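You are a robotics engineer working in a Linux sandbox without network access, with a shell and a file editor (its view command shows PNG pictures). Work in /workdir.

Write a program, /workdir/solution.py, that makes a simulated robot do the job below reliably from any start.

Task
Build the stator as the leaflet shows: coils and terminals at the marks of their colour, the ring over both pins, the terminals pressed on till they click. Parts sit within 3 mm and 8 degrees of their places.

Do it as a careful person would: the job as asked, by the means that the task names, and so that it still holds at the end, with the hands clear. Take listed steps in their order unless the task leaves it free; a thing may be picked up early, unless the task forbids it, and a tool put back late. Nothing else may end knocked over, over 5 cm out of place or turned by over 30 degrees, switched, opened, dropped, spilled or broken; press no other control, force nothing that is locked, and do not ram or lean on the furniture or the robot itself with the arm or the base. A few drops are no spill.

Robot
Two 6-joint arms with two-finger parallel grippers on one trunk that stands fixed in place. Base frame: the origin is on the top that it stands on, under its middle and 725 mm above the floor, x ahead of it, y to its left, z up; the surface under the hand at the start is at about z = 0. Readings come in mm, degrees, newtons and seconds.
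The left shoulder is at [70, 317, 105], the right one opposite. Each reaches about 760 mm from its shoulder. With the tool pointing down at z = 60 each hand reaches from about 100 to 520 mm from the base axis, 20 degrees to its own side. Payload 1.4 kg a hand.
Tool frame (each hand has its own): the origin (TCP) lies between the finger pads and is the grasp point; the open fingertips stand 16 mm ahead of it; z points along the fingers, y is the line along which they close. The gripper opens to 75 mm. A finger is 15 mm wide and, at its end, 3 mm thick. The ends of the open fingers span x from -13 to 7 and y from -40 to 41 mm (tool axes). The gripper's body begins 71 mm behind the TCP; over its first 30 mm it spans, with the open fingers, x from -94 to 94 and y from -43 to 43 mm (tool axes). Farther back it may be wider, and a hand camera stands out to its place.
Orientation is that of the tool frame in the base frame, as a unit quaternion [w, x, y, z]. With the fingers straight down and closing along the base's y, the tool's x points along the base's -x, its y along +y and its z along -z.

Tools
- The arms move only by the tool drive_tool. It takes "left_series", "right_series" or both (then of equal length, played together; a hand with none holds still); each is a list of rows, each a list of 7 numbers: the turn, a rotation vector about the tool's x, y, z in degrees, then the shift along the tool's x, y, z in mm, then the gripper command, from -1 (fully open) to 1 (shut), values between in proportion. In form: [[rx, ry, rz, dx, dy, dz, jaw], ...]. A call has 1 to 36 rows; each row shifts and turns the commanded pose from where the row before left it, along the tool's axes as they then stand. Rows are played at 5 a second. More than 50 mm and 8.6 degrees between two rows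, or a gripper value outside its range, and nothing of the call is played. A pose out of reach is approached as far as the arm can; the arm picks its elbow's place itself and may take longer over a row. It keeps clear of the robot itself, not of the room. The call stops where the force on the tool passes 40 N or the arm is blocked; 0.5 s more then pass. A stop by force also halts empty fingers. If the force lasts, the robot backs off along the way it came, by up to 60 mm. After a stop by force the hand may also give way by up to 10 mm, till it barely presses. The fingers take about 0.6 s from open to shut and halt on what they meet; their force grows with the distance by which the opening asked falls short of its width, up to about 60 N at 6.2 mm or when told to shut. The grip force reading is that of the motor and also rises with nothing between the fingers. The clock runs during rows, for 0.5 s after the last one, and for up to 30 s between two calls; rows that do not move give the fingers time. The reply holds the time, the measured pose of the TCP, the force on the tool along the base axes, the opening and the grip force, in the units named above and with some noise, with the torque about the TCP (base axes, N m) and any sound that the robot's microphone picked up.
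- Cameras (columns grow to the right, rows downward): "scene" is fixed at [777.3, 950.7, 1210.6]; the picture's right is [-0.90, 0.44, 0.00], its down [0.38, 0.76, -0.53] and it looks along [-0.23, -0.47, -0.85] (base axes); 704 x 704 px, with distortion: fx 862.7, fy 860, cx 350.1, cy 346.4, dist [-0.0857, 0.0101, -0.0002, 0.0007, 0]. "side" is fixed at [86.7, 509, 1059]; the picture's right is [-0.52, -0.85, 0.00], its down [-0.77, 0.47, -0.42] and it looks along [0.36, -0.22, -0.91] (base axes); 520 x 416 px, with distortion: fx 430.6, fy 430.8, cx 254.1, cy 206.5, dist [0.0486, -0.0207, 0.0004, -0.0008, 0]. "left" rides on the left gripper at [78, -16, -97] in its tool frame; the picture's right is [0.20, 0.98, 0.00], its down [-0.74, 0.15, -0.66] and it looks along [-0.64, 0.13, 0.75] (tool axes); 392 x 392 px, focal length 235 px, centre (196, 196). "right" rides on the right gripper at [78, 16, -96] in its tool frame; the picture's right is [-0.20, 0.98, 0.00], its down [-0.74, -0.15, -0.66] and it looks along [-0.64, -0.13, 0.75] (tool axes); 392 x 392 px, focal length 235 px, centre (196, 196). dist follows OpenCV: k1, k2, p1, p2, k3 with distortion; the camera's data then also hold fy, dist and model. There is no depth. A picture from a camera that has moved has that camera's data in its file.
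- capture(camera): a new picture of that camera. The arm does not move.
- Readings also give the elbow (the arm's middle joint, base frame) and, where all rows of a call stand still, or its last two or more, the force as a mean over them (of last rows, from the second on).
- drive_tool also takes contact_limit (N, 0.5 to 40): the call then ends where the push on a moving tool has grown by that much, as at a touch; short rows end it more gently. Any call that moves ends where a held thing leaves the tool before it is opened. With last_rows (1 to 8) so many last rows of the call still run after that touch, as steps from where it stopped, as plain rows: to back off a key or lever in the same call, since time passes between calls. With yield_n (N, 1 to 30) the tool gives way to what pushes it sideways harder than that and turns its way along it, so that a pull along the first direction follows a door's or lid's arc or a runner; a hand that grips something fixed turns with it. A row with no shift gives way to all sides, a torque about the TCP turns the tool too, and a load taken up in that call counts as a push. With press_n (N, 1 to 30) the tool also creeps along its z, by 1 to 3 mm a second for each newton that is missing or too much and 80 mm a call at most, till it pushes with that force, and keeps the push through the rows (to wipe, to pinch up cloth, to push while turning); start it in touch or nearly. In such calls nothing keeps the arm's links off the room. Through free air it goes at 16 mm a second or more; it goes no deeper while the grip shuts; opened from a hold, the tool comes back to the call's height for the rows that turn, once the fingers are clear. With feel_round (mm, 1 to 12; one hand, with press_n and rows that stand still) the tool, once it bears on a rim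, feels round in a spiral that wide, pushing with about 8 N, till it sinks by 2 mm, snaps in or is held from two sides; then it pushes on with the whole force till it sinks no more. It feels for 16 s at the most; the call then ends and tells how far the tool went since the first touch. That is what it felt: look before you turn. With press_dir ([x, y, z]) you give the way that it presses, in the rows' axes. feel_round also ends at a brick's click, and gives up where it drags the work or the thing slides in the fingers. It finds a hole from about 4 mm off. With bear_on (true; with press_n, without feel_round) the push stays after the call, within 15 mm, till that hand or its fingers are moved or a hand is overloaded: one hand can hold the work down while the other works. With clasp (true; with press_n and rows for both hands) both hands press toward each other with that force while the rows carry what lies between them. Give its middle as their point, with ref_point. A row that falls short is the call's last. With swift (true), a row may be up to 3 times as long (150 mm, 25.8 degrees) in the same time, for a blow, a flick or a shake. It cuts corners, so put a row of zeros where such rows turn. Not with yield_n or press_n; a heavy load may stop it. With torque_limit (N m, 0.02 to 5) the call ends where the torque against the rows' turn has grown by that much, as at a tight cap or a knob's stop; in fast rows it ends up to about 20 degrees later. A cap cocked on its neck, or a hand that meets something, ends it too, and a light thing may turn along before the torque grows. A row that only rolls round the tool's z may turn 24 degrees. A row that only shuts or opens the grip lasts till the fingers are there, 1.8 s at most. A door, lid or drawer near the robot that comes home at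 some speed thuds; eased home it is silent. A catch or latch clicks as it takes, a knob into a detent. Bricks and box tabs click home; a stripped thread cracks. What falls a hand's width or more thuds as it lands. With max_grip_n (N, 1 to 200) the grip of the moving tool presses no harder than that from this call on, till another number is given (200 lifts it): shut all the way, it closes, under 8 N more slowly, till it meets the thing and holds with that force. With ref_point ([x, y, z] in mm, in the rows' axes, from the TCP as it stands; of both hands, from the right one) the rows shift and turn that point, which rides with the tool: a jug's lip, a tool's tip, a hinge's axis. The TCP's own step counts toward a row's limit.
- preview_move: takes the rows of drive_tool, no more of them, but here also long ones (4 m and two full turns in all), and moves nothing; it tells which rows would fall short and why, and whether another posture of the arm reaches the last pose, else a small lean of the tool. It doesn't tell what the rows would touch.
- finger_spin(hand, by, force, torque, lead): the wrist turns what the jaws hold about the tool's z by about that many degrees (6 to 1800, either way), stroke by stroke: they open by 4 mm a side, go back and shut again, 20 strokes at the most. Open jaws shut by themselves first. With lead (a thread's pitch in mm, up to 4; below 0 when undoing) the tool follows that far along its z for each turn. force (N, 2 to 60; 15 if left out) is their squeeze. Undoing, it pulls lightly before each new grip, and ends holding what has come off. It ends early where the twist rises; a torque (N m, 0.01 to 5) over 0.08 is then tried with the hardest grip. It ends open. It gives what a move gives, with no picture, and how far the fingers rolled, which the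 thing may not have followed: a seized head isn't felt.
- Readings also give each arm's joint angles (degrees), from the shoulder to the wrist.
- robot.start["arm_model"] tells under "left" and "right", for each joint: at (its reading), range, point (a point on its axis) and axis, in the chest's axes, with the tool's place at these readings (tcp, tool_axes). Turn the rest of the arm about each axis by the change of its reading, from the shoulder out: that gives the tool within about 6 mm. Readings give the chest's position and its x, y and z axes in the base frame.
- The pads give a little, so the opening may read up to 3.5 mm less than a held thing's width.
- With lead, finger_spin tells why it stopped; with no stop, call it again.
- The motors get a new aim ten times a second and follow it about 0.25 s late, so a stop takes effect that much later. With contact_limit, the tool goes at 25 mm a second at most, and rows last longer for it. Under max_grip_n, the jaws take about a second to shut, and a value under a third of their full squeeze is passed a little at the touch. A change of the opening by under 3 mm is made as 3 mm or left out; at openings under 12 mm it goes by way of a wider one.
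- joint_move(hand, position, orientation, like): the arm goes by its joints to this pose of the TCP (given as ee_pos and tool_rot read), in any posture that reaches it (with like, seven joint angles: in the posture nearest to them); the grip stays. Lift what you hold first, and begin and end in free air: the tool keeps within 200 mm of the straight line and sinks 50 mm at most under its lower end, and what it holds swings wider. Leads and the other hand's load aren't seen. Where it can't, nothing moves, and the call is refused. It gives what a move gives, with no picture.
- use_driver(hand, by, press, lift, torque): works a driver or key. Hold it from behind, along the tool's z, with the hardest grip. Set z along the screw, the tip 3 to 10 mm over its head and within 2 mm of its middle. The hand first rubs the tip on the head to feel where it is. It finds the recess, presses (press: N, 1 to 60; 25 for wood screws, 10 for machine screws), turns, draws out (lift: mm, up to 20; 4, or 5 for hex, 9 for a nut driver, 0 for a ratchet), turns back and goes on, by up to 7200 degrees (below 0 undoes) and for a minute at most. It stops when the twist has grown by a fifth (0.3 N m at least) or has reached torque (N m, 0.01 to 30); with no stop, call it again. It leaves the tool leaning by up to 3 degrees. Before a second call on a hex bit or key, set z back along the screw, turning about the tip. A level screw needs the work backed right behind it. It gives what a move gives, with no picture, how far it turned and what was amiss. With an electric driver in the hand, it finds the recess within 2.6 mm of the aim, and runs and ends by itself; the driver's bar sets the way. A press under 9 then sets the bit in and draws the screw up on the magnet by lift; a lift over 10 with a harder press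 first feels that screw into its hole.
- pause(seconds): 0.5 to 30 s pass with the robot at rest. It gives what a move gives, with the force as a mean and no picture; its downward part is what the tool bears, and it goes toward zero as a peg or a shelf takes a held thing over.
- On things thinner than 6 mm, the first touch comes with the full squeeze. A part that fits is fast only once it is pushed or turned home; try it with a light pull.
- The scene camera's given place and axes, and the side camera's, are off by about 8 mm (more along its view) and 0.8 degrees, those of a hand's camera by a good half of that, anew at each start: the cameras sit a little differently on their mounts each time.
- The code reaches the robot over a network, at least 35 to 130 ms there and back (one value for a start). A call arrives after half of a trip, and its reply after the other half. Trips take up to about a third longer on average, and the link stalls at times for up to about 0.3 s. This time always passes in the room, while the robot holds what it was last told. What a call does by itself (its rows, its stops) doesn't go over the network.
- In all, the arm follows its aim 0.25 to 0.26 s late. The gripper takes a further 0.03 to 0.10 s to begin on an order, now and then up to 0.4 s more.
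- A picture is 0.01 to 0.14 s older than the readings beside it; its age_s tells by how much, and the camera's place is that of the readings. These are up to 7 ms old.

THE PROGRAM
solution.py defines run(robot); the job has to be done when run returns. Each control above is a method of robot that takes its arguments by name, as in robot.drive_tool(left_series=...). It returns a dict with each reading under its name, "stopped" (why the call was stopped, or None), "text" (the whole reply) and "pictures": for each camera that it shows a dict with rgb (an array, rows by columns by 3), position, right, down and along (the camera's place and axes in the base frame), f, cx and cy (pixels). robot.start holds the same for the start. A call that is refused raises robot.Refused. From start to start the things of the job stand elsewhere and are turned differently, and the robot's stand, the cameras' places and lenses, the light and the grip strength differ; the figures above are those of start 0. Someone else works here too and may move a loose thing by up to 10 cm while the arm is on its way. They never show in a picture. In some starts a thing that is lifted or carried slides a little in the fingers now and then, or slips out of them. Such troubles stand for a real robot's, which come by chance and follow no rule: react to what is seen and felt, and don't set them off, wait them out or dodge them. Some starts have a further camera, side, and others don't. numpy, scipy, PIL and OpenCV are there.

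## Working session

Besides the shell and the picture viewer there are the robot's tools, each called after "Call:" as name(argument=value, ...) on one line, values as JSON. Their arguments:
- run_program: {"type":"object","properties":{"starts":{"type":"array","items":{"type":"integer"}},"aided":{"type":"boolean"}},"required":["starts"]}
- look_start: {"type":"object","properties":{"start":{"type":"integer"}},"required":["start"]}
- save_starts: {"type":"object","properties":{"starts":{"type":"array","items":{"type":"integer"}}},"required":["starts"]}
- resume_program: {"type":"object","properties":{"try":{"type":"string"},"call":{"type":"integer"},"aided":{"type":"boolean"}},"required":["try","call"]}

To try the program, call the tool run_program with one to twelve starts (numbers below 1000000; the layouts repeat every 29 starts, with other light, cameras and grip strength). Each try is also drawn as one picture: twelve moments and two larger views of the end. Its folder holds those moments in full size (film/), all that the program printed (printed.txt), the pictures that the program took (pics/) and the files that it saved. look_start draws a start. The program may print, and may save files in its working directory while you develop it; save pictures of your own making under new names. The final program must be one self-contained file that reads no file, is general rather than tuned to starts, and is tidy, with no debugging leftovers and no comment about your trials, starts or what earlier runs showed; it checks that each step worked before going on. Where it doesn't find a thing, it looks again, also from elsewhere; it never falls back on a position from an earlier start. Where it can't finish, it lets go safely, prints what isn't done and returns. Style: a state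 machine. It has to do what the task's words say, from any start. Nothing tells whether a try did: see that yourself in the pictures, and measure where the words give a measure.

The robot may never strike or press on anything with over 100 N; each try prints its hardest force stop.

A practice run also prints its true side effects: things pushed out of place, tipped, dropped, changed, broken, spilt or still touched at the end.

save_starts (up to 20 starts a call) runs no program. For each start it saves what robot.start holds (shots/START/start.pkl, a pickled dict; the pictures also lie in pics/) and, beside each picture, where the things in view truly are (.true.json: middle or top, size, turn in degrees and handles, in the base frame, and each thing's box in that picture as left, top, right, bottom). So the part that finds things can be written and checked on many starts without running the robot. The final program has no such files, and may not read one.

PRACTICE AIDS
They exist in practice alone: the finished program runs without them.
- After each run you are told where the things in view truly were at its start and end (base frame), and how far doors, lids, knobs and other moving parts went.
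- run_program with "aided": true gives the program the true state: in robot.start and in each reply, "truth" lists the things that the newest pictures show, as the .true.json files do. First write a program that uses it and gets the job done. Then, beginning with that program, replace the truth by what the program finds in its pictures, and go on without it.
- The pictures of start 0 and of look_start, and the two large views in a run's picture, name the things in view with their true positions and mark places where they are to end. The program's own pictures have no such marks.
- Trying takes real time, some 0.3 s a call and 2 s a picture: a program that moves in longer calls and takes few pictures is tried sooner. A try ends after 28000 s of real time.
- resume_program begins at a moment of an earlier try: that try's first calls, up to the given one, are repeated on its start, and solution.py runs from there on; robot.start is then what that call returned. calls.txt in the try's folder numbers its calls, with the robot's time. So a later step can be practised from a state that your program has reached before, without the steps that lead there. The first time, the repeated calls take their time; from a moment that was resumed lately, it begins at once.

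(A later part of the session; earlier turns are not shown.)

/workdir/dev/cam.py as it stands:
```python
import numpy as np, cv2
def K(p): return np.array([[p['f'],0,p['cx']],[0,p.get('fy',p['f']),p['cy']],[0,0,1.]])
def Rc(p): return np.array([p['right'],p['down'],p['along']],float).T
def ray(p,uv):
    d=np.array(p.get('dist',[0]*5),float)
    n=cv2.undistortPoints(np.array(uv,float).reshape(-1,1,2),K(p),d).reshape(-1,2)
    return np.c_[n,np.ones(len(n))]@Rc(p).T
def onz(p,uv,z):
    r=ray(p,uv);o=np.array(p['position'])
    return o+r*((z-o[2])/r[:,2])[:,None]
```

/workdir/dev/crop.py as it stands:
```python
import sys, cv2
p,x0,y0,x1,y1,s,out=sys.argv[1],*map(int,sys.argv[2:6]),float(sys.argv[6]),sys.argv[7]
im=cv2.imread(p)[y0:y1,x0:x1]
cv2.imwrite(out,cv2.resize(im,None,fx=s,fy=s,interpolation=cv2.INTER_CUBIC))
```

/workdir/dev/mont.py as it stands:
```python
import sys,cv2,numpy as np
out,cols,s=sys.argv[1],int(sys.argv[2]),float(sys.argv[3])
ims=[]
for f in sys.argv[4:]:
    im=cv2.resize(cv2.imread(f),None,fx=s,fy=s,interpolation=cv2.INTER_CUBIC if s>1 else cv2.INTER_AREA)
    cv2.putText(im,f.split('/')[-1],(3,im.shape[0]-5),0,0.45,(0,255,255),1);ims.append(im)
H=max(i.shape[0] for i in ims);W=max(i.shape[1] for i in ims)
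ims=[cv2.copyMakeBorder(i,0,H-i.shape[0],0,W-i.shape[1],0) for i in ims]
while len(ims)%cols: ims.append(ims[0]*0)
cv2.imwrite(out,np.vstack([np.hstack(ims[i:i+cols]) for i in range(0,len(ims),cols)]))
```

```bash
cd /workdir; cat > dev/truth.py <<'E'
import json,glob,pickle,numpy as np
def things(i):
    T={}
    for f in glob.glob(f'/workdir/shots/{i}/pics/*.true.json'):
        for t in json.load(open(f))['things']:
            T[(t['name'],tuple(t['centre']))]=t
    return [T[k] for k in sorted(T)]
def start(i): return pickle.load(open(f'/workdir/shots/{i}/start.pkl','rb'))
E
python3 - <<'E'
import sys;sys.path.insert(0,'dev')
from truth import *
for i in range(29):
    T=things(i);m=np.mean([t['centre'] for t in T if 'coil' in t['name']],0)
    b=np.array([60,300*np.sign(m[1])])
    d=lambda t,b=b:int(np.hypot(*(t['centre'][:2]-b)))
    r=[t for t in T if 'ring' in t['name']][0]
    print(i,'L' if b[1]>0 else 'R','ring',d(r),d(r,b*[1,-1]),'term',[d(t) for t in T if 'term' in t['name']],'coil',sorted(d(t) for t in T if 'coil' in t['name']))
E
```

```text
0 L ring 641 987 term [497, 378, 390] coil [195, 220, 229, 239, 330, 360, 361, 448, 476, 482, 504, 534]
1 L ring 688 1024 term [512, 176, 358] coil [194, 219, 234, 244, 264, 367, 372, 436, 520, 524, 546, 576]
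2 L ring 665 1003 term [510, 198, 439] coil [116, 298, 312, 341, 349, 359, 384, 385, 405, 435, 458, 563]
3 R ring 592 316 term [496, 244, 501] coil [180, 237, 276, 289, 303, 321, 334, 369, 389, 395, 420, 447]
4 R ring 497 282 term [444, 363, 398] coil [221, 245, 254, 278, 283, 298, 307, 324, 330, 371, 448, 483]
5 R ring 414 189 term [743, 538, 602] coil [118, 215, 248, 262, 298, 357, 384, 416, 419, 443, 495, 554]
6 L ring 433 214 term [428, 631, 593] coil [114, 129, 235, 239, 288, 376, 415, 441, 471, 480, 501, 582]
7 R ring 485 191 term [466, 235, 437] coil [156, 166, 167, 209, 217, 273, 277, 286, 291, 310, 387, 406]
8 L ring 668 1062 term [372, 206, 402] coil [166, 184, 215, 242, 369, 399, 429, 437, 439, 455, 483, 556]
9 R ring 422 178 term [580, 344, 395] coil [170, 197, 219, 228, 356, 413, 439, 443, 448, 469, 469, 499]
10 R ring 413 267 term [457, 395, 463] coil [245, 249, 259, 286, 298, 303, 330, 393, 403, 409, 437, 471]
11 R ring 489 238 term [405, 266, 307] coil [178, 216, 233, 234, 250, 258, 264, 293, 310, 348, 354, 432]
12 R ring 398 262 term [589, 570, 556] coil [141, 148, 191, 196, 301, 324, 343, 400, 425, 475, 487, 537]
13 R ring 427 180 term [550, 460, 579] coil [104, 179, 222, 280, 287, 300, 336, 348, 372, 428, 468, 524]
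14 L ring 713 1058 term [410, 153, 214] coil [206, 228, 256, 274, 321, 378, 407, 408, 439, 464, 485, 568]
15 R ring 486 176 term [433, 355, 281] coil [148, 163, 189, 211, 234, 254, 280, 301, 314, 317, 325, 376]
16 R ring 397 215 term [627, 562, 606] coil [161, 161, 206, 209, 222, 258, 335, 378, 469, 472, 487, 558]
17 R ring 435 265 term [494, 485, 353] coil [112, 204, 216, 256, 283, 298, 330, 336, 379, 383, 393, 413]
18 R ring 432 231 term [403, 361, 435] coil [134, 141, 165, 255, 261, 286, 298, 336, 362, 366, 398, 486]
19 R ring 506 337 term [388, 411, 460] coil [135, 184, 283, 298, 298, 324, 327, 330, 341, 341, 366, 380]
20 R ring 611 335 term [478, 333, 420] coil [234, 246, 260, 276, 277, 317, 328, 346, 380, 430, 448, 461]
21 L ring 671 1002 term [422, 207, 334] coil [94, 205, 235, 251, 285, 304, 367, 384, 423, 444, 472, 547]
22 L ring 623 1036 term [428, 183, 337] coil [123, 271, 319, 343, 367, 374, 388, 402, 436, 460, 463, 514]
23 R ring 377 254 term [660, 548, 564] coil [145, 145, 193, 194, 217, 301, 324, 387, 425, 481, 487, 510]
24 R ring 546 403 term [522, 209, 387] coil [185, 228, 231, 235, 267, 267, 274, 287, 307, 414, 465, 469]
25 R ring 553 297 term [383, 413, 413] coil [203, 234, 240, 249, 270, 286, 291, 319, 334, 364, 383, 418]
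26 L ring 593 1020 term [456, 125, 301] coil [216, 234, 266, 281, 343, 354, 391, 397, 421, 447, 526, 531]
27 R ring 501 312 term [438, 381, 458] coil [222, 224, 245, 249, 287, 288, 303, 334, 344, 379, 403, 498]
28 R ring 427 178 term [666, 450, 384] coil [124, 207, 226, 239, 255, 272, 449, 458, 497, 520, 563, 582]
```

```bash
cd /workdir; python3 - <<'E'
import sys;sys.path.insert(0,'dev')
from truth import *
for i in (0,29,1,30,5,34,17,46):
    s=start(i)
    print(i,list(s['pictures']),np.round(s['pictures']['scene']['position']),s['left_ee_pos'],s['right_ee_pos'],[ (t['name'][:1]+t['name'].split()[1][:1],*map(int,t['centre'][:2]),int(t['yaw']),t['tilt']) for t in things(i)])
E
python3 dev/crop.py shots/17/pics/000_scene.png 270 60 520 250 4 v/a.png;  python3 dev/crop.py shots/5/pics/000_scene.png 220 0 470 200 4 v/b.png;python3 dev/crop.py shots/11/pics/000_scene.png 380 120 630 320 4 v/c.png;python3 dev/crop.py shots/3/pics/000_scene.png 0 380 280 600 3.5 v/d.png; python3 dev/mont.py v/e.png 2 0.9 v/a.png v/b.png v/c.png v/d.png
```

```text
0 ['scene', 'right', 'left', 'side'] [ 777.  951. 1211.] [195.2, 625.8, 109.3] [388.2, -220.5, 118.2] [('bc', 188, 121, -136, 0), ('bc', 235, -16, -165, 0), ('bc', 527, 394, -138, 0), ('bc', 542, 273, -138, 0), ('bt', 341, -110, -56, 90), ('cr', 679, 470, -90, 0), ('rc', 103, 109, -136, 0), ('rc', 329, 60, 68, 2), ('rc', 356, 447, 112, 0), ('rc', 561, 357, -138, 0), ('rt', 186, -57, -178, 90), ('yc', 137, 73, -136, 0), ('yc', 236, 152, -135, 3), ('yc', 508, 310, -138, 0), ('yc', 594, 319, -138, 0), ('yt', 108, -88, -98, 90)]
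29 ['scene', 'right', 'left', 'side'] [713. 704. 953.] [195.1, 626.0, 109.1] [388.2, -220.5, 118.2] [('bc', 188, 121, -136, 0), ('bc', 235, -16, -165, 0), ('bc', 527, 394, -138, 0), ('bc', 542, 273, -138, 0), ('bt', 341, -110, -56, 90), ('cr', 679, 470, -90, 0), ('rc', 103, 109, -136, 0), ('rc', 329, 60, 68, 2), ('rc', 356, 447, 112, 0), ('rc', 561, 357, -138, 0), ('rt', 186, -57, -178, 90), ('yc', 137, 73, -136, 0), ('yc', 236, 152, -135, 3), ('yc', 508, 310, -138, 0), ('yc', 594, 319, -138, 0), ('yt', 108, -88, -98, 90)]
1 ['scene', 'right', 'left', 'side'] [ 921. -188.  941.] [397.6, 296.6, 114.8] [307.4, -297.3, 122.6] [('bc', 197, 98, -137, 0), ('bc', 305, -61, 76, 0), ('bc', 576, 366, -143, 0), ('bc', 581, 244, -143, 0), ('bt', 283, -161, 118, 90), ('cr', 725, 479, 76, 0), ('rc', 111, 86, -137, 0), ('rc', 280, 380, -35, 0), ('rc', 326, 46, 81, 0), ('rc', 606, 327, -143, 0), ('rt', 27, 127, 119, 90), ('yc', 146, 50, -137, 0), ('yc', 162, 134, -137, 0), ('yc', 425, 374, -101, 90), ('yc', 636, 287, -143, 0), ('yt', 147, -48, 169, 90)]
30 ['scene', 'right', 'left', 'side'] [1484.  558.  976.] [397.6, 296.3, 114.8] [307.5, -297.4, 122.8] [('bc', 197, 98, -137, 0), ('bc', 305, -61, 76, 0), ('bc', 576, 366, -143, 0), ('bc', 581, 244, -143, 0), ('bt', 283, -161, 118, 90), ('cr', 725, 479, 76, 0), ('rc', 111, 86, -137, 0), ('rc', 280, 380, -35, 0), ('rc', 326, 46, 81, 0), ('rc', 606, 327, -143, 0), ('rt', 27, 127, 119, 90), ('yc', 146, 50, -137, 0), ('yc', 162, 134, -137, 0), ('yc', 425, 374, -101, 90), ('yc', 636, 287, -143, 0), ('yt', 147, -48, 169, 90)]
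5 ['scene', 'right', 'left', 'side'] [ 582. -942.  828.] [304.7, 296.9, 129.8] [194.3, -626.8, 107.3] [('bc', 139, -99, -45, 0), ('bc', 259, -77, -45, 0), ('bc', 440, -361, -46, 0), ('bc', 612, -349, 116, 0), ('bt', 800, -377, 87, 90), ('cr', 93, 113, 38, 0), ('rc', 112, -193, 123, 0), ('rc', 174, -64, -45, 0), ('rc', 453, -446, -46, 0), ('rc', 555, -298, 37, 0), ('rt', 521, -579, -28, 90), ('yc', 224, -113, -45, 0), ('yc', 378, -31, -13, 0), ('yc', 404, -396, -46, 0), ('yc', 489, -411, -46, 0), ('yt', 616, -532, 177, 90)]
34 ['scene', 'right', 'left', 'side'] [  658. -1309.   909.] [304.7, 297.0, 129.9] [194.3, -626.8, 107.4] [('bc', 139, -99, -45, 0), ('bc', 259, -77, -45, 0), ('bc', 440, -361, -46, 0), ('bc', 612, -349, 116, 0), ('bt', 800, -377, 87, 90), ('cr', 93, 113, 38, 0), ('rc', 112, -193, 123, 0), ('rc', 174, -64, -45, 0), ('rc', 453, -446, -46, 0), ('rc', 555, -298, 37, 0), ('rt', 521, -579, -28, 90), ('yc', 224, -113, -45, 0), ('yc', 378, -31, -13, 0), ('yc', 404, -396, -46, 0), ('yc', 489, -411, -46, 0), ('yt', 616, -532, 177, 90)]
17 ['scene', 'right', 'left', 'side'] [119. 383. 961.] [395.4, 296.9, 112.0] [187.3, -628.5, 116.9] [('bc', 235, -58, -90, 0), ('bc', 278, -436, -88, 34), ('bc', 337, -559, -91, 0), ('bc', 423, -149, 96, 0), ('bt', 443, -613, 25, 90), ('cr', 234, 99, -143, 0), ('rc', 49, -504, 138, 0), ('rc', 159, -246, 60, 0), ('rc', 285, -58, -90, 0), ('rc', 338, -489, -91, 0), ('rt', 313, -714, 38, 90), ('yc', 228, -437, -91, 34), ('yc', 246, -635, -145, 90), ('yc', 285, -128, -90, 0), ('yc', 410, -80, 50, 0), ('yt', 147, -643, 67, 90)]
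46 ['scene', 'right', 'left', 'side'] [ 73. 330. 990.] [395.3, 296.8, 112.0] [187.2, -628.6, 116.8] [('bc', 235, -58, -90, 0), ('bc', 278, -436, -88, 34), ('bc', 337, -559, -91, 0), ('bc', 423, -149, 96, 0), ('bt', 443, -613, 25, 90), ('cr', 234, 99, -143, 0), ('rc', 49, -504, 138, 0), ('rc', 159, -246, 60, 0), ('rc', 285, -58, -90, 0), ('rc', 338, -489, -91, 0), ('rt', 313, -714, 38, 90), ('yc', 228, -437, -91, 34), ('yc', 246, -635, -145, 90), ('yc', 285, -128, -90, 0), ('yc', 410, -80, 50, 0), ('yt', 147, -643, 67, 90)]
```

View /workdir/v/e.png

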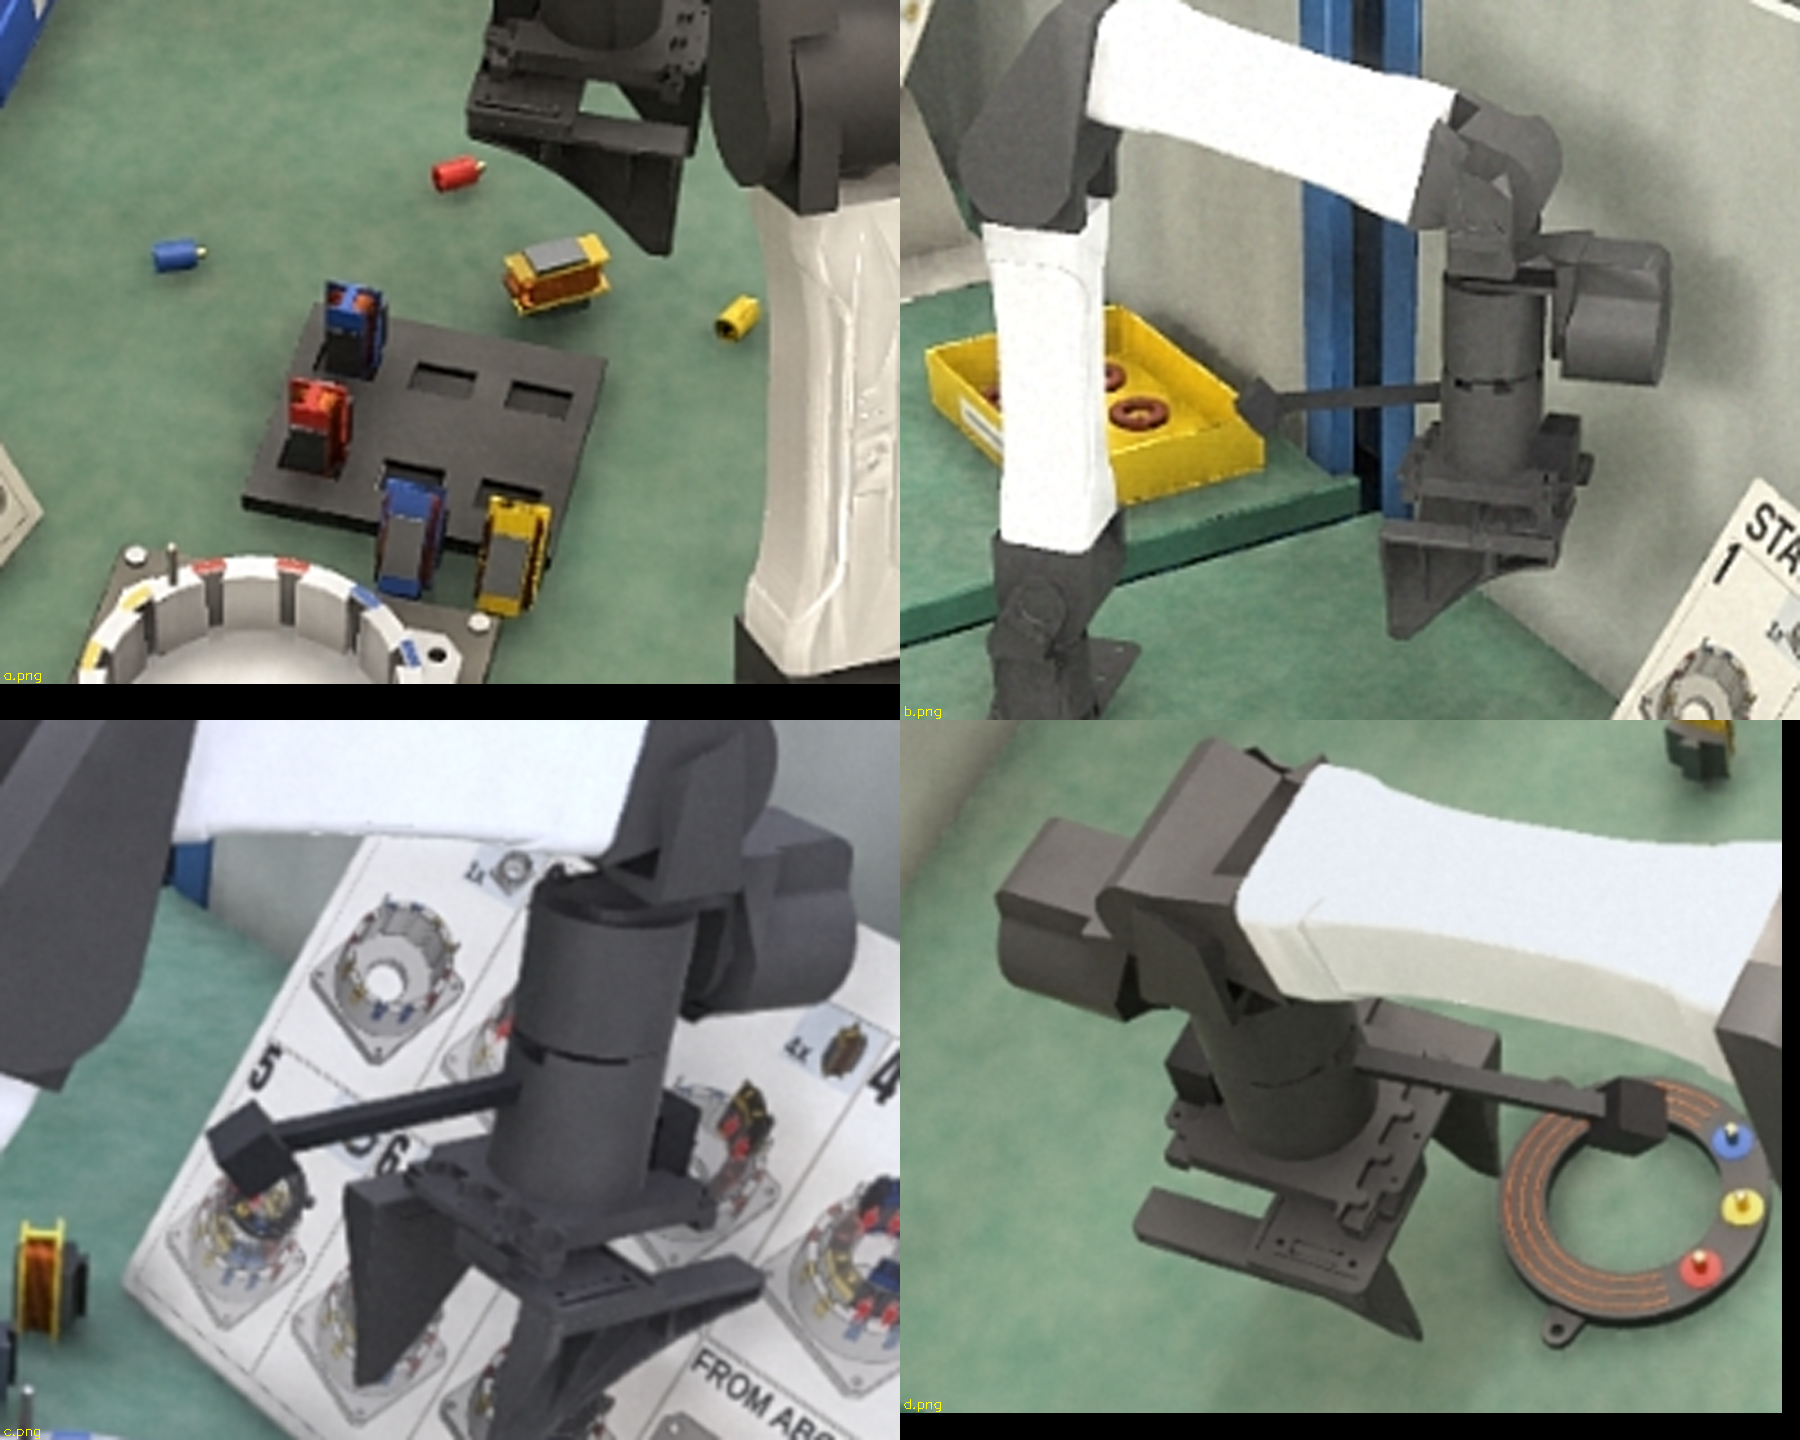

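```bash
cd /workdir; cat > dev/kin0.py <<'E'
import numpy as np, pickle, time, os
from scipy.spatial.transform import Rotation as Rot
np.set_printoptions(suppress=True,precision=2,linewidth=200)
def rot(axis,deg):
    c,s=np.cos(np.radians(deg)),np.sin(np.radians(deg))
    return np.array({'x':[[1,0,0],[0,c,-s],[0,s,c]],'y':[[c,0,s],[0,1,0],[-s,0,c]],'z':[[c,-s,0],[s,c,0],[0,0,1]]}[axis],float)
def qR(q): return Rot.from_quat([q[1],q[2],q[3],q[0]]).as_matrix()
def rv(R): return Rot.from_matrix(R).as_rotvec(degrees=True)
def ev(v): return Rot.from_rotvec(v,degrees=True).as_matrix()
FLIP=np.diag([-1.,1,-1]);TCP=np.array([44,0,166.3])
LO=np.array([-148,-88,2,-88,-88,-118.]);HI=np.array([148,118,175,88,88,118.])
def base(h): return np.array([60,300. if h=='left' else -300.,105])
def joints(r,h):
    q=r[h+'_joint angles'];s=1 if h=='left' else -1
    return np.array([-s*q[0],q[1],q[3],q[4],s*(q[5]-90),s*q[6]])
def fk(q,h):
    R1=rot('z',q[0]);R2=R1@rot('y',q[1]);R3=R1@rot('y',q[1]+q[2]-90);R4=R1@rot('y',q[1]+q[2]+q[3]-180)
    W=base(h)+R1@[20,0,0]+R2@[0,0,264]+R3@[245,0,60]+R4@[0,0,-74]
    R=R4@rot('x',q[4])@rot('z',q[5])@FLIP
    return W+R@TCP,R
def ik(p,R,h):
    W=p-R@TCP-base(h);t=np.degrees(np.arctan2(W[1],W[0]));R1=rot('z',t)
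    ph,b,g=Rot.from_matrix(R1.T@R@FLIP).as_euler('YXZ',degrees=True)
    J=R1.T@W-rot('y',ph)@[0,0,-74]-[20,0,0]
    L=np.hypot(245,60);d=np.hypot(J[0],J[2])
    c=(d*d-264**2-L*L)/(2*264*L)
    if abs(c)>1: return None
    e=np.degrees(np.arccos(c))
    q2=np.degrees(np.arctan2(J[0],J[2])-np.arctan2(L*np.sin(np.radians(e)),264+L*c))
    q3=e+np.degrees(np.arctan2(60,245))
    q=np.array([t,q2,q3,ph+180-q2-q3,b,g])
    return q
def ok(q,m=2): return q is not None and (q>LO+m).all() and (q<HI-m).all()
def down(yaw,pitch=0.,roll=0.): return rot('z',yaw)@FLIP@rot('y',pitch)@rot('x',roll)
class A:
    def __init__(s,robot,hand,log=None):
        s.r=robot;s.h=hand;s.last=robot.start;s.log=log if log is not None else [('start',robot.start,None)];s.jaw=-1.
        s.p,s.R=s.pose();s.verbose=True
    def pose(s): return np.array(s.last[s.h+'_ee_pos']),qR(s.last[s.h+'_tool_rot'])
    def play(s,poses,tag='',hold=0,**kw):
        rows=[]
        for p,R in poses:
            rows.append([*rv(s.R.T@R),*(s.R.T@(p-s.p)),s.jaw]);s.p,s.R=np.array(p,float),R
        rows+=[[0,0,0,0,0,0,s.jaw]]*hold
        for i in range(0,len(rows),36):
            s.last=s.r.drive_tool(**{s.h+'_series':[[float(x) for x in r] for r in rows[i:i+36]]},**kw)
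            if s.last['stopped']: break
        pm,Rm=s.pose();r=s.last
        extra=[l for l in r['text'].split('\n') if not l.startswith(('time_s','left_','right_','chest')) and 'joints allow' not in l]
        if s.verbose or extra: print(tag,'n',len(rows),'cmd',s.p.round(1),'err',(pm-s.p).round(1),rv(Rm@s.R.T).round(1),'F',r[s.h+'_ft_force'],'w',r[s.h+'_width'],r[s.h+'_grasp_force'],'t',r['time_s'],extra)
        s.log.append((tag,r,(s.p,s.R,s.h)))
        if r['stopped']: s.p,s.R=pm,Rm
        return r
    def go(s,p,R,jaw=None,mm=35,deg=8,**kw):
        if jaw is not None: s.jaw=jaw
        p=np.array(p,float);v=rv(s.R.T@R)
        assert ok(ik(p,R,s.h),0),ik(p,R,s.h)
        n=int(max(1,np.ceil(np.linalg.norm(p-s.p)/mm),np.ceil(np.linalg.norm(v)/deg)))
        return s.play([(s.p+(p-s.p)*k/n,s.R@ev(v*k/n)) for k in range(1,n+1)],**kw)
    def goj(s,p,R,jaw=None,**kw):
        if jaw is not None: s.jaw=jaw
        p=np.array(p,float)
        q0=ik(s.p,s.R,s.h);q1=ik(p,R,s.h);assert ok(q1,0),q1
        n=1
        while True:
            P=[fk(q0+(q1-q0)*k/n,s.h) for k in range(n+1)]
            if all(np.linalg.norm(a[0]-b[0])<40 and np.linalg.norm(rv(a[1].T@b[1]))<8.4 for a,b in zip(P,P[1:])): break
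            n+=1
        return s.play(P[1:],**kw)
    def cap(s,cam=None,tag=''):
        r=s.r.capture(camera=cam or s.h);s.log.append((tag,r,s.last));return r
    def save(s,name='log.pkl'): pickle.dump(s.log,open(name,'wb'))
E
python3 - <<'E'
import sys;sys.path.insert(0,'dev')
from kin0 import *
from truth import *
from cam import *
for i in (0,3,5):
    s=start(i)
    for h in ('left','right'):
        q=joints(s,h);p,R=fk(q,h);print(q,p-s[h+'_ee_pos'],rv(R@qR(s[h+'_tool_rot']).T),ik(p,R,h)-q)
# max height with tool down by radius of W
for pitch in (0,-10,-20,-30):
  print(pitch,[(r,max([z for z in range(0,500,5) if ok(ik(np.array([60+r,300,z]),down(0,pitch),'left'),1)],default=None)) for r in (60,100,150,200,250,300,350,400,450,500,550,600)])
s=start(11);p=s['pictures']['scene']
print(onz(p,[[(1000-640)*1.1,(975-640)*1.1]],12))
E
```

```text
[ 61.   21.5  82.5  75.2   0.5 -60.7] [0.05 0.33 0.04] [ 0.03  0.05 -0.04] [ 0.  0. -0.  0. -0. -0.]
[ 12.   26.2  74.1  81.6   0.2 -12.1] [-0.24  0.23  0.19] [ 0.03 -0.05  0.01] [0. 0. 0. 0. 0. 0.]
[-0.4 26.  73.6 82.  -0.2  0.4] [-0.1   0.16 -0.09] [ 0.04 -0.    0.  ] [-0. -0.  0.  0.  0.  0.]
[-58.8   1.5 103.7  74.7  -0.5  58.5] [-0.06 -0.19 -0.23] [-0.    0.03 -0.07] [ 0.  0.  0. -0. -0.  0.]
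[-0.5  4.9 98.7 77.8 -0.2  0.5] [ 0.22 -0.   -0.21] [ 0.04  0.03 -0.11] [ 0.  0.  0.  0.  0. -0.]
[-61.1  21.4  83.1  74.6  -0.6  61. ] [0.11 0.09 0.05] [-0.05 -0.02  0.12] [-0. -0.  0.  0.  0.  0.]
0 [(60, 115), (100, 140), (150, 165), (200, 170), (250, 170), (300, 160), (350, 140), (400, 105), (450, 45), (500, None), (550, None), (600, None)]
-10 [(60, 125), (100, 160), (150, 190), (200, 205), (250, 210), (300, 210), (350, 195), (400, 170), (450, 125), (500, 45), (550, None), (600, None)]
-20 [(60, 140), (100, 185), (150, 220), (200, 245), (250, 255), (300, 255), (350, 245), (400, 225), (450, 190), (500, 135), (550, 25), (600, None)]
-30 [(60, 160), (100, 215), (150, 260), (200, 285), (250, 300), (300, 300), (350, 295), (400, 280), (450, 250), (500, 200), (550, 130), (600, 10)]
[[ 282.78 -220.48   12.  ]]
```

```bash
cd /workdir; cat > solution.py <<'E'
import sys;sys.path.insert(0,'/workdir/dev')
from kin0 import *
def run(robot):
    T=robot.start['truth']; T=T['things'] if isinstance(T,dict) else T
    c=np.mean([t['centre'] for t in T if 'coil' in t['name']],0)
    h='left' if c[1]>0 else 'right'
    H={'left':np.array([338,190,0.]),'right':np.array([283,-225,0.])}[h]
    a=A(robot,h);a.verbose=False
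    b=base(h);az=np.degrees(np.arctan2(H[1]-b[1],H[0]-b[0]))
    q=ik(a.p,a.R,h)
    a.go(a.p+[0,0,20],a.R)
    rng=np.random.default_rng(1)
    a.goj(H+[0,0,150],down(az,-5));a.cap(tag='house')
    for w in (1,0.6,0.2,-0.2,-0.6,-1):
        a.go(a.p,a.R,jaw=w,hold=4);a.cap(tag='fingers')
    for yaw in (-110,-80,-50,-20,10,40,70,100):
        for k in range(5):
            for _ in range(200):
                R=down(az+yaw+rng.uniform(-10,10),rng.uniform(-12,25),rng.uniform(-12,12))
                p=H+[rng.uniform(-45,45),rng.uniform(-45,45),rng.uniform(118,150)]-R[:,0]*rng.uniform(0,40)*[1,1,0]
                if ok(ik(p,R,h),3): break
            else: continue
            a.goj(p,R,hold=1,tag='mv');a.cap(tag='house')
    for cam in ('scene','side'): a.cap(cam,tag=cam)
    R=down(az);a.goj(H+[0,0,125],R)
    a.verbose=True
    for d in [(1,0,0),(0,1,0),(0,0,1)]:
        for sgn in (1,-1):
            for k in range(6): a.go(a.p+np.array(d)*sgn*1.0,a.R,tag='step')
    for k in range(4): a.go(a.p,a.R,tag='still',hold=4)
    a.save()
E
```

```text
(no output)
```

Call:
run_program(starts=[11,0], aided=true)

```text
start 11: the program ran to its end; ended at 113 s after 138 calls; force stops 0; side effects: none; picture: runs/005_start11/film.png
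truly, at the start (base frame, mm): red coil middle [182.0, -14.0, 31.0], turned -88.0 degrees; red coil middle [307.0, -377.0, 28.0], turned -124.0 degrees; yellow coil middle [185.0, -83.0, 31.0], turned -88.0 degrees; yellow coil middle [185.0, -428.0, 31.0], turned -90.0 degrees; blue coil middle [132.0, -15.0, 31.0], turned -88.0 degrees; blue coil middle [370.0, -460.0, 26.0], turned 46.0 degrees; red coil middle [185.0, -498.0, 31.0], turned -90.0 degrees; red coil middle [96.0, -69.0, 27.0], turned 14.0 degrees; yellow coil middle [235.0, -498.0, 31.0], turned -90.0 degrees; yellow coil middle [389.0, -19.0, 26.0], turned -31.0 degrees; blue coil middle [235.0, -428.0, 31.0], turned -90.0 degrees; blue coil middle [326.0, -65.0, 26.0], turned -11.0 degrees; connection ring middle [247.0, 152.0, 13.0], turned -103.0 degrees; red terminal middle [108.0, -562.0, 8.0], turned -65.0 degrees; yellow terminal middle [172.0, -586.0, 8.0], turned -84.0 degrees; blue terminal middle [289.0, -635.0, 8.0], turned 176.0 degrees
truly, at the end (base frame, mm): red coil middle [182.0, -14.0, 31.0], turned -88.0 degrees; red coil middle [307.0, -377.0, 28.0], turned -124.0 degrees; yellow coil middle [185.0, -83.0, 31.0], turned -88.0 degrees; yellow coil middle [185.0, -428.0, 31.0], turned -90.0 degrees; blue coil middle [132.0, -15.0, 31.0], turned -88.0 degrees; blue coil middle [370.0, -460.0, 26.0], turned 46.0 degrees; red coil middle [185.0, -498.0, 31.0], turned -90.0 degrees; red coil middle [96.0, -69.0, 27.0], turned 14.0 degrees; yellow coil middle [235.0, -498.0, 31.0], turned -90.0 degrees; yellow coil middle [389.0, -19.0, 26.0], turned -31.0 degrees; blue coil middle [235.0, -428.0, 31.0], turned -90.0 degrees; blue coil middle [326.0, -65.0, 26.0], turned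 -11.0 degrees; connection ring middle [247.0, 152.0, 13.0], turned -103.0 degrees; red terminal middle [108.0, -562.0, 8.0], turned -65.0 degrees; yellow terminal middle [172.0, -586.0, 8.0], turned -84.0 degrees; blue terminal middle [289.0, -635.0, 8.0], turned 176.0 degrees
.] err [-1.3  0.3 -0.9] [0.2 0.4 0.1] F [0.5, -0.7, 0.4] w 75.0 0.2 t 92.3 []
step n 1 cmd [ 283. -220.  125.] err [-1.3  0.9 -0.9] [0.2 0.4 0.1] F [-0.2, 0.8, -0.5] w 75.0 0.0 t 93.1 []
step n 1 cmd [ 283. -221.  125.] err [-1.   1.1 -0.8] [0.2 0.4 0.1] F [-0.4, 0.8, -0.3] w 75.0 0.0 t 93.9 []
step n 1 cmd [ 283. -222.  125.] err [-0.9  1.7 -0.7] [ 0.2  0.4 -0.1] F [0.7, 0.2, 0.3] w 75.0 0.1 t 94.7 []
step n 1 cmd [ 283. -223.  125.] err [-0.3  2.  -0.8] [ 0.2  0.4 -0.1] F [0.2, 0.7, 0.5] w 75.0 0.0 t 95.5 []
step n 1 cmd [ 283. -224.  125.] err [-0.6  2.2 -1.1] [ 0.2  0.4 -0.1] F [0.4, 0.8, 0.4] w 75.0 0.0 t 96.2 []
step n 1 cmd [ 283. -225.  125.] err [-0.1  2.3 -1.1] [ 0.2  0.5 -0.1] F [1.8, 1.7, 0.8] w 75.0 0.0 t 97.0 []
step n 1 cmd [ 283. -225.  126.] err [-0.4  2.2 -1.9] [ 0.2  0.5 -0.1] F [0.7, 0.4, 0.1] w 75.0 0.2 t 97.8 []
step n 1 cmd [ 283. -225.  127.] err [-0.3  2.1 -2.9] [ 0.2  0.5 -0.1] F [-0.4, 0.6, -0.5] w 75.0 0.0 t 98.5 []
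step n 1 cmd [ 283. -225.  128.] err [-0.3  1.9 -3.2] [ 0.2  0.5 -0.1] F [0.5, 0.0, -1.3] w 75.0 0.1 t 99.3 []
step n 1 cmd [ 283. -225.  129.] err [-0.4  2.  -3.2] [ 0.2  0.5 -0.1] F [-0.2, -0.1, -0.4] w 75.0 0.1 t 100.1 []
step n 1 cmd [ 283. -225.  130.] err [-0.6  1.4 -3.2] [ 0.1  0.6 -0.1] F [-1.0, -0.3, -1.2] w 75.0 0.1 t 100.8 []
step n 1 cmd [ 283. -225.  131.] err [-0.2  2.3 -1.8] [0.2 0.4 0.1] F [-0.8, -0.2, -1.0] w 75.0 0.0 t 101.6 []
step n 1 cmd [ 283. -225.  130.] err [ 0.3  2.5 -1. ] [0.2 0.3 0.1] F [1.4, -0.2, 0.8] w 75.0 0.1 t 102.3 []
step n 1 cmd [ 283. -225.  129.] err [-0.5  2.2 -1.2] [0.2 0.4 0.1] F [0.9, 0.0, 0.1] w 75.0 0.0 t 103.1 []
step n 1 cmd [ 283. -225.  128.] err [-0.5  2.  -0.2] [0.2 0.5 0.1] F [1.1, 0.4, 1.1] w 75.0 0.0 t 103.9 []
step n 1 cmd [ 283. -225.  127.] err [-0.2  1.6 -0.1] [0.2 0.5 0.1] F [0.9, 1.3, 0.7] w 75.0 0.1 t 104.7 []
step n 1 cmd [ 283. -225.  126.] err [-0.5  1.8 -0.2] [0.2 0.5 0.1] F [-0.3, 0.2, 0.6] w 75.0 0.0 t 105.4 []
step n 1 cmd [ 283. -225.  125.] err [-0.5  1.8 -0.4] [0.2 0.5 0.1] F [0.4, -0.1, -0.4] w 75.0 0.0 t 106.2 []
still n 5 cmd [ 283. -225.  125.] err [-0.6  1.7 -0.4] [0.2 0.5 0.1] F [0.7, -0.2, 1.3] w 75.0 0.1 t 107.7 []
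still n 5 cmd [ 283. -225.  125.] err [-0.7  1.7 -0.4] [0.2 0.5 0.1] F [0.9, -0.1, 0.1] w 75.0 0.0 t 109.3 []
still n 5 cmd [ 283. -225.  125.] err [-0.7  1.6 -0.4] [0.2 0.5 0.1] F [-0.1, 1.0, -0.5] w 75.0 0.0 t 110.9 []
still n 5 cmd [ 283. -225.  125.] err [-0.7  1.6 -0.4] [0.2 0.5 0.1] F [0.9, 0.2, 0.3] w 75.0 0.1 t 112.5 []

start 0: the program ran to its end; ended at 110 s after 138 calls; force stops 0; side effects: none; picture: runs/005_start0/film.png
truly, at the start (base frame, mm): red coil middle [561.0, 357.0, 31.0], turned -138.0 degrees; red coil middle [329.0, 60.0, 26.0], turned 68.0 degrees; yellow coil middle [508.0, 310.0, 31.0], turned -138.0 degrees; yellow coil middle [236.0, 152.0, 26.0], turned -135.0 degrees; blue coil middle [527.0, 394.0, 31.0], turned -138.0 degrees; blue coil middle [235.0, -16.0, 26.0], turned -165.0 degrees; red coil middle [103.0, 109.0, 31.0], turned -136.0 degrees; red coil middle [356.0, 447.0, 26.0], turned 112.0 degrees; yellow coil middle [137.0, 73.0, 31.0], turned -136.0 degrees; yellow coil middle [594.0, 319.0, 31.0], turned -138.0 degrees; blue coil middle [188.0, 121.0, 31.0], turned -136.0 degrees; blue coil middle [542.0, 273.0, 31.0], turned -138.0 degrees; connection ring middle [679.0, 470.0, 13.0], turned -90.0 degrees; red terminal middle [186.0, -57.0, 8.0], turned -178.0 degrees; yellow terminal middle [108.0, -88.0, 8.0], turned -98.0 degrees; blue terminal middle [341.0, -110.0, 8.0], turned -56.0 degrees
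truly, at the end (base frame, mm): red coil middle [561.0, 357.0, 31.0], turned -138.0 degrees; red coil middle [329.0, 60.0, 26.0], turned 68.0 degrees; yellow coil middle [508.0, 310.0, 31.0], turned -138.0 degrees; yellow coil middle [236.0, 152.0, 26.0], turned -135.0 degrees; blue coil middle [527.0, 394.0, 31.0], turned -138.0 degrees; blue coil middle [235.0, -16.0, 26.0], turned -165.0 degrees; red coil middle [103.0, 109.0, 31.0], turned -136.0 degrees; red coil middle [356.0, 447.0, 26.0], turned 112.0 degrees; yellow coil middle [137.0, 73.0, 31.0], turned -136.0 degrees; yellow coil middle [594.0, 319.0, 31.0], turned -138.0 degrees; blue coil middle [188.0, 121.0, 31.0], turned -136.0 degrees; blue coil middle [542.0, 273.0, 31.0], turned -138.0 degrees; connection ring middle [679.0, 470.0, 13.0], turned -90.0 degrees; red terminal middle [186.0, -57.0, 8.0], turned -178.0 degrees; yellow terminal middle [108.0, -88.0, 8.0], turned -98.0 degrees; blue terminal middle [341.0, -110.0, 8.0], turned -56.0 degrees
3, 0.2] w 75.2 0.1 t 89.7 []
step n 1 cmd [338. 196. 125.] err [-0.9 -1.8 -0.6] [0.2 0.1 0.2] F [0.4, -1.5, 0.4] w 75.2 0.0 t 90.4 []
step n 1 cmd [338. 195. 125.] err [-0.9 -0.8 -0.6] [0.2 0.1 0.2] F [0.4, -1.1, 0.3] w 75.2 0.1 t 91.2 []
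step n 1 cmd [338. 194. 125.] err [-1.  -0.1 -0.6] [0.2 0.1 0.2] F [-0.4, -1.0, -0.6] w 75.2 0.0 t 91.9 []
step n 1 cmd [338. 193. 125.] err [-1.3  0.2 -0.7] [0.2 0.1 0.1] F [-0.4, -0.8, 0.2] w 75.2 0.0 t 92.7 []
step n 1 cmd [338. 192. 125.] err [-1.4  0.8 -0.7] [0.3 0.2 0. ] F [0.5, -0.3, -0.2] w 75.2 0.1 t 93.4 []
step n 1 cmd [338. 191. 125.] err [-1.5  1.7 -0.7] [0.3 0.2 0. ] F [-0.2, 0.7, -0.8] w 75.2 0.1 t 94.2 []
step n 1 cmd [338. 190. 125.] err [-1.1  1.2  0.1] [ 0.2 -0.   0. ] F [-0.2, 1.8, -1.1] w 75.2 0.1 t 94.9 []
step n 1 cmd [338. 190. 126.] err [-0.6  1.1  0.9] [ 0.2 -0.2  0. ] F [-0.3, 1.5, -0.7] w 75.2 0.0 t 95.7 []
step n 1 cmd [338. 190. 127.] err [-1.1  1.3  0.2] [ 0.2 -0.   0. ] F [-1.6, 0.5, -0.1] w 75.2 0.0 t 96.4 []
step n 1 cmd [338. 190. 128.] err [-0.7  1.   0.9] [ 0.2 -0.2  0. ] F [-0.8, 0.9, -0.6] w 75.2 0.1 t 97.2 []
step n 1 cmd [338. 190. 129.] err [-0.9  1.1  1. ] [ 0.2 -0.2  0. ] F [-2.1, 1.7, -1.9] w 75.2 0.1 t 97.9 []
step n 1 cmd [338. 190. 130.] err [-0.7  1.  -0. ] [ 0.2 -0.2  0. ] F [-0.9, 0.3, -0.2] w 75.2 0.1 t 98.7 []
step n 1 cmd [338. 190. 131.] err [-0.2  0.8 -0. ] [ 0.1 -0.2  0. ] F [-1.2, 1.1, -0.7] w 75.2 0.2 t 99.4 []
step n 1 cmd [338. 190. 130.] err [-0.2  0.8  1.1] [ 0.1 -0.2  0. ] F [-0.8, 0.9, -0.5] w 75.2 0.1 t 100.2 []
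step n 1 cmd [338. 190. 129.] err [0.2 0.6 1.8] [ 0.  -0.4  0. ] F [-0.2, 0.4, 0.6] w 75.2 0.1 t 100.9 []
step n 1 cmd [338. 190. 128.] err [0.2 0.6 2.9] [ 0.  -0.4  0. ] F [0.3, 0.0, 0.6] w 75.2 0.0 t 101.7 []
step n 1 cmd [338. 190. 127.] err [0.2 0.3 2.6] [ 0.  -0.4  0. ] F [-0.3, -0.6, 1.0] w 75.2 0.1 t 102.4 []
step n 1 cmd [338. 190. 126.] err [0.4 0.6 2.4] [ 0.  -0.4  0.1] F [-0.2, 0.5, 0.4] w 75.2 0.1 t 103.2 []
step n 1 cmd [338. 190. 125.] err [0.3 0.9 1.5] [ 0.  -0.4  0.1] F [-0.2, -0.4, 0.7] w 75.2 0.1 t 103.9 []
still n 5 cmd [338. 190. 125.] err [0.3 1.  1.5] [ 0.  -0.4  0.1] F [-0.4, -0.4, 0.2] w 75.2 0.1 t 105.5 []
still n 5 cmd [338. 190. 125.] err [0.2 1.  1.5] [ 0.1 -0.2  0.1] F [-0.4, -0.4, -0.1] w 75.2 0.0 t 107.0 []
still n 5 cmd [338. 190. 125.] err [0.2 1.  1.4] [ 0.1 -0.2  0.1] F [-0.2, 0.8, 0.3] w 75.2 0.0 t 108.6 []
still n 5 cmd [338. 190. 125.] err [0.2 1.  1.4] [ 0.1 -0.2  0.1] F [0.4, -0.1, -0.9] w 75.2 0.0 t 110.1 []
```

```bash
cd /workdir; cat > dev/logs.py <<'E'
import pickle,glob,numpy as np,cv2
def load(run):
    return pickle.load(open(glob.glob(f'/workdir/runs/{run}/log.pkl')[0],'rb'))
def pics(run,tag=None):
    out=[]
    for t,r,last in load(run):
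        if 'taken' in r and (tag is None or t==tag):
            c=list(r['pictures'])[0];p=dict(r['pictures'][c]);p['state']=last;p['cam']=c;p['tag']=t;p['truth']=r.get('truth');out.append(p)
    return out
def sheet(ims,cols,out,s=1,labels=None):
    o=[]
    for i,im in enumerate(ims):
        im=cv2.resize(np.ascontiguousarray(im[...,::-1]),None,fx=s,fy=s,interpolation=cv2.INTER_CUBIC if s>1 else cv2.INTER_AREA)
        cv2.putText(im,str(i if labels is None else labels[i]),(3,im.shape[0]-5),0,0.5,(0,255,255),1);o.append(im)
    H=max(i.shape[0] for i in o);W=max(i.shape[1] for i in o)
    o=[cv2.copyMakeBorder(i,0,H-i.shape[0],0,W-i.shape[1],0) for i in o]
    while len(o)%cols: o.append(o[0]*0)
    cv2.imwrite(out,np.vstack([np.hstack(o[i:i+cols]) for i in range(0,len(o),cols)]))
E
python3 - <<'E'
import sys;sys.path.insert(0,'dev')
from logs import *
P=pics('005_start11','house');print(len(P))
sheet([p['rgb'] for p in P[:40:2]],5,'v/a.png',0.8,list(range(0,40,2)))
sheet([p['rgb'] for p in pics('005_start11','fingers')],3,'v/b.png',1.3)
E
```

```text
41
```

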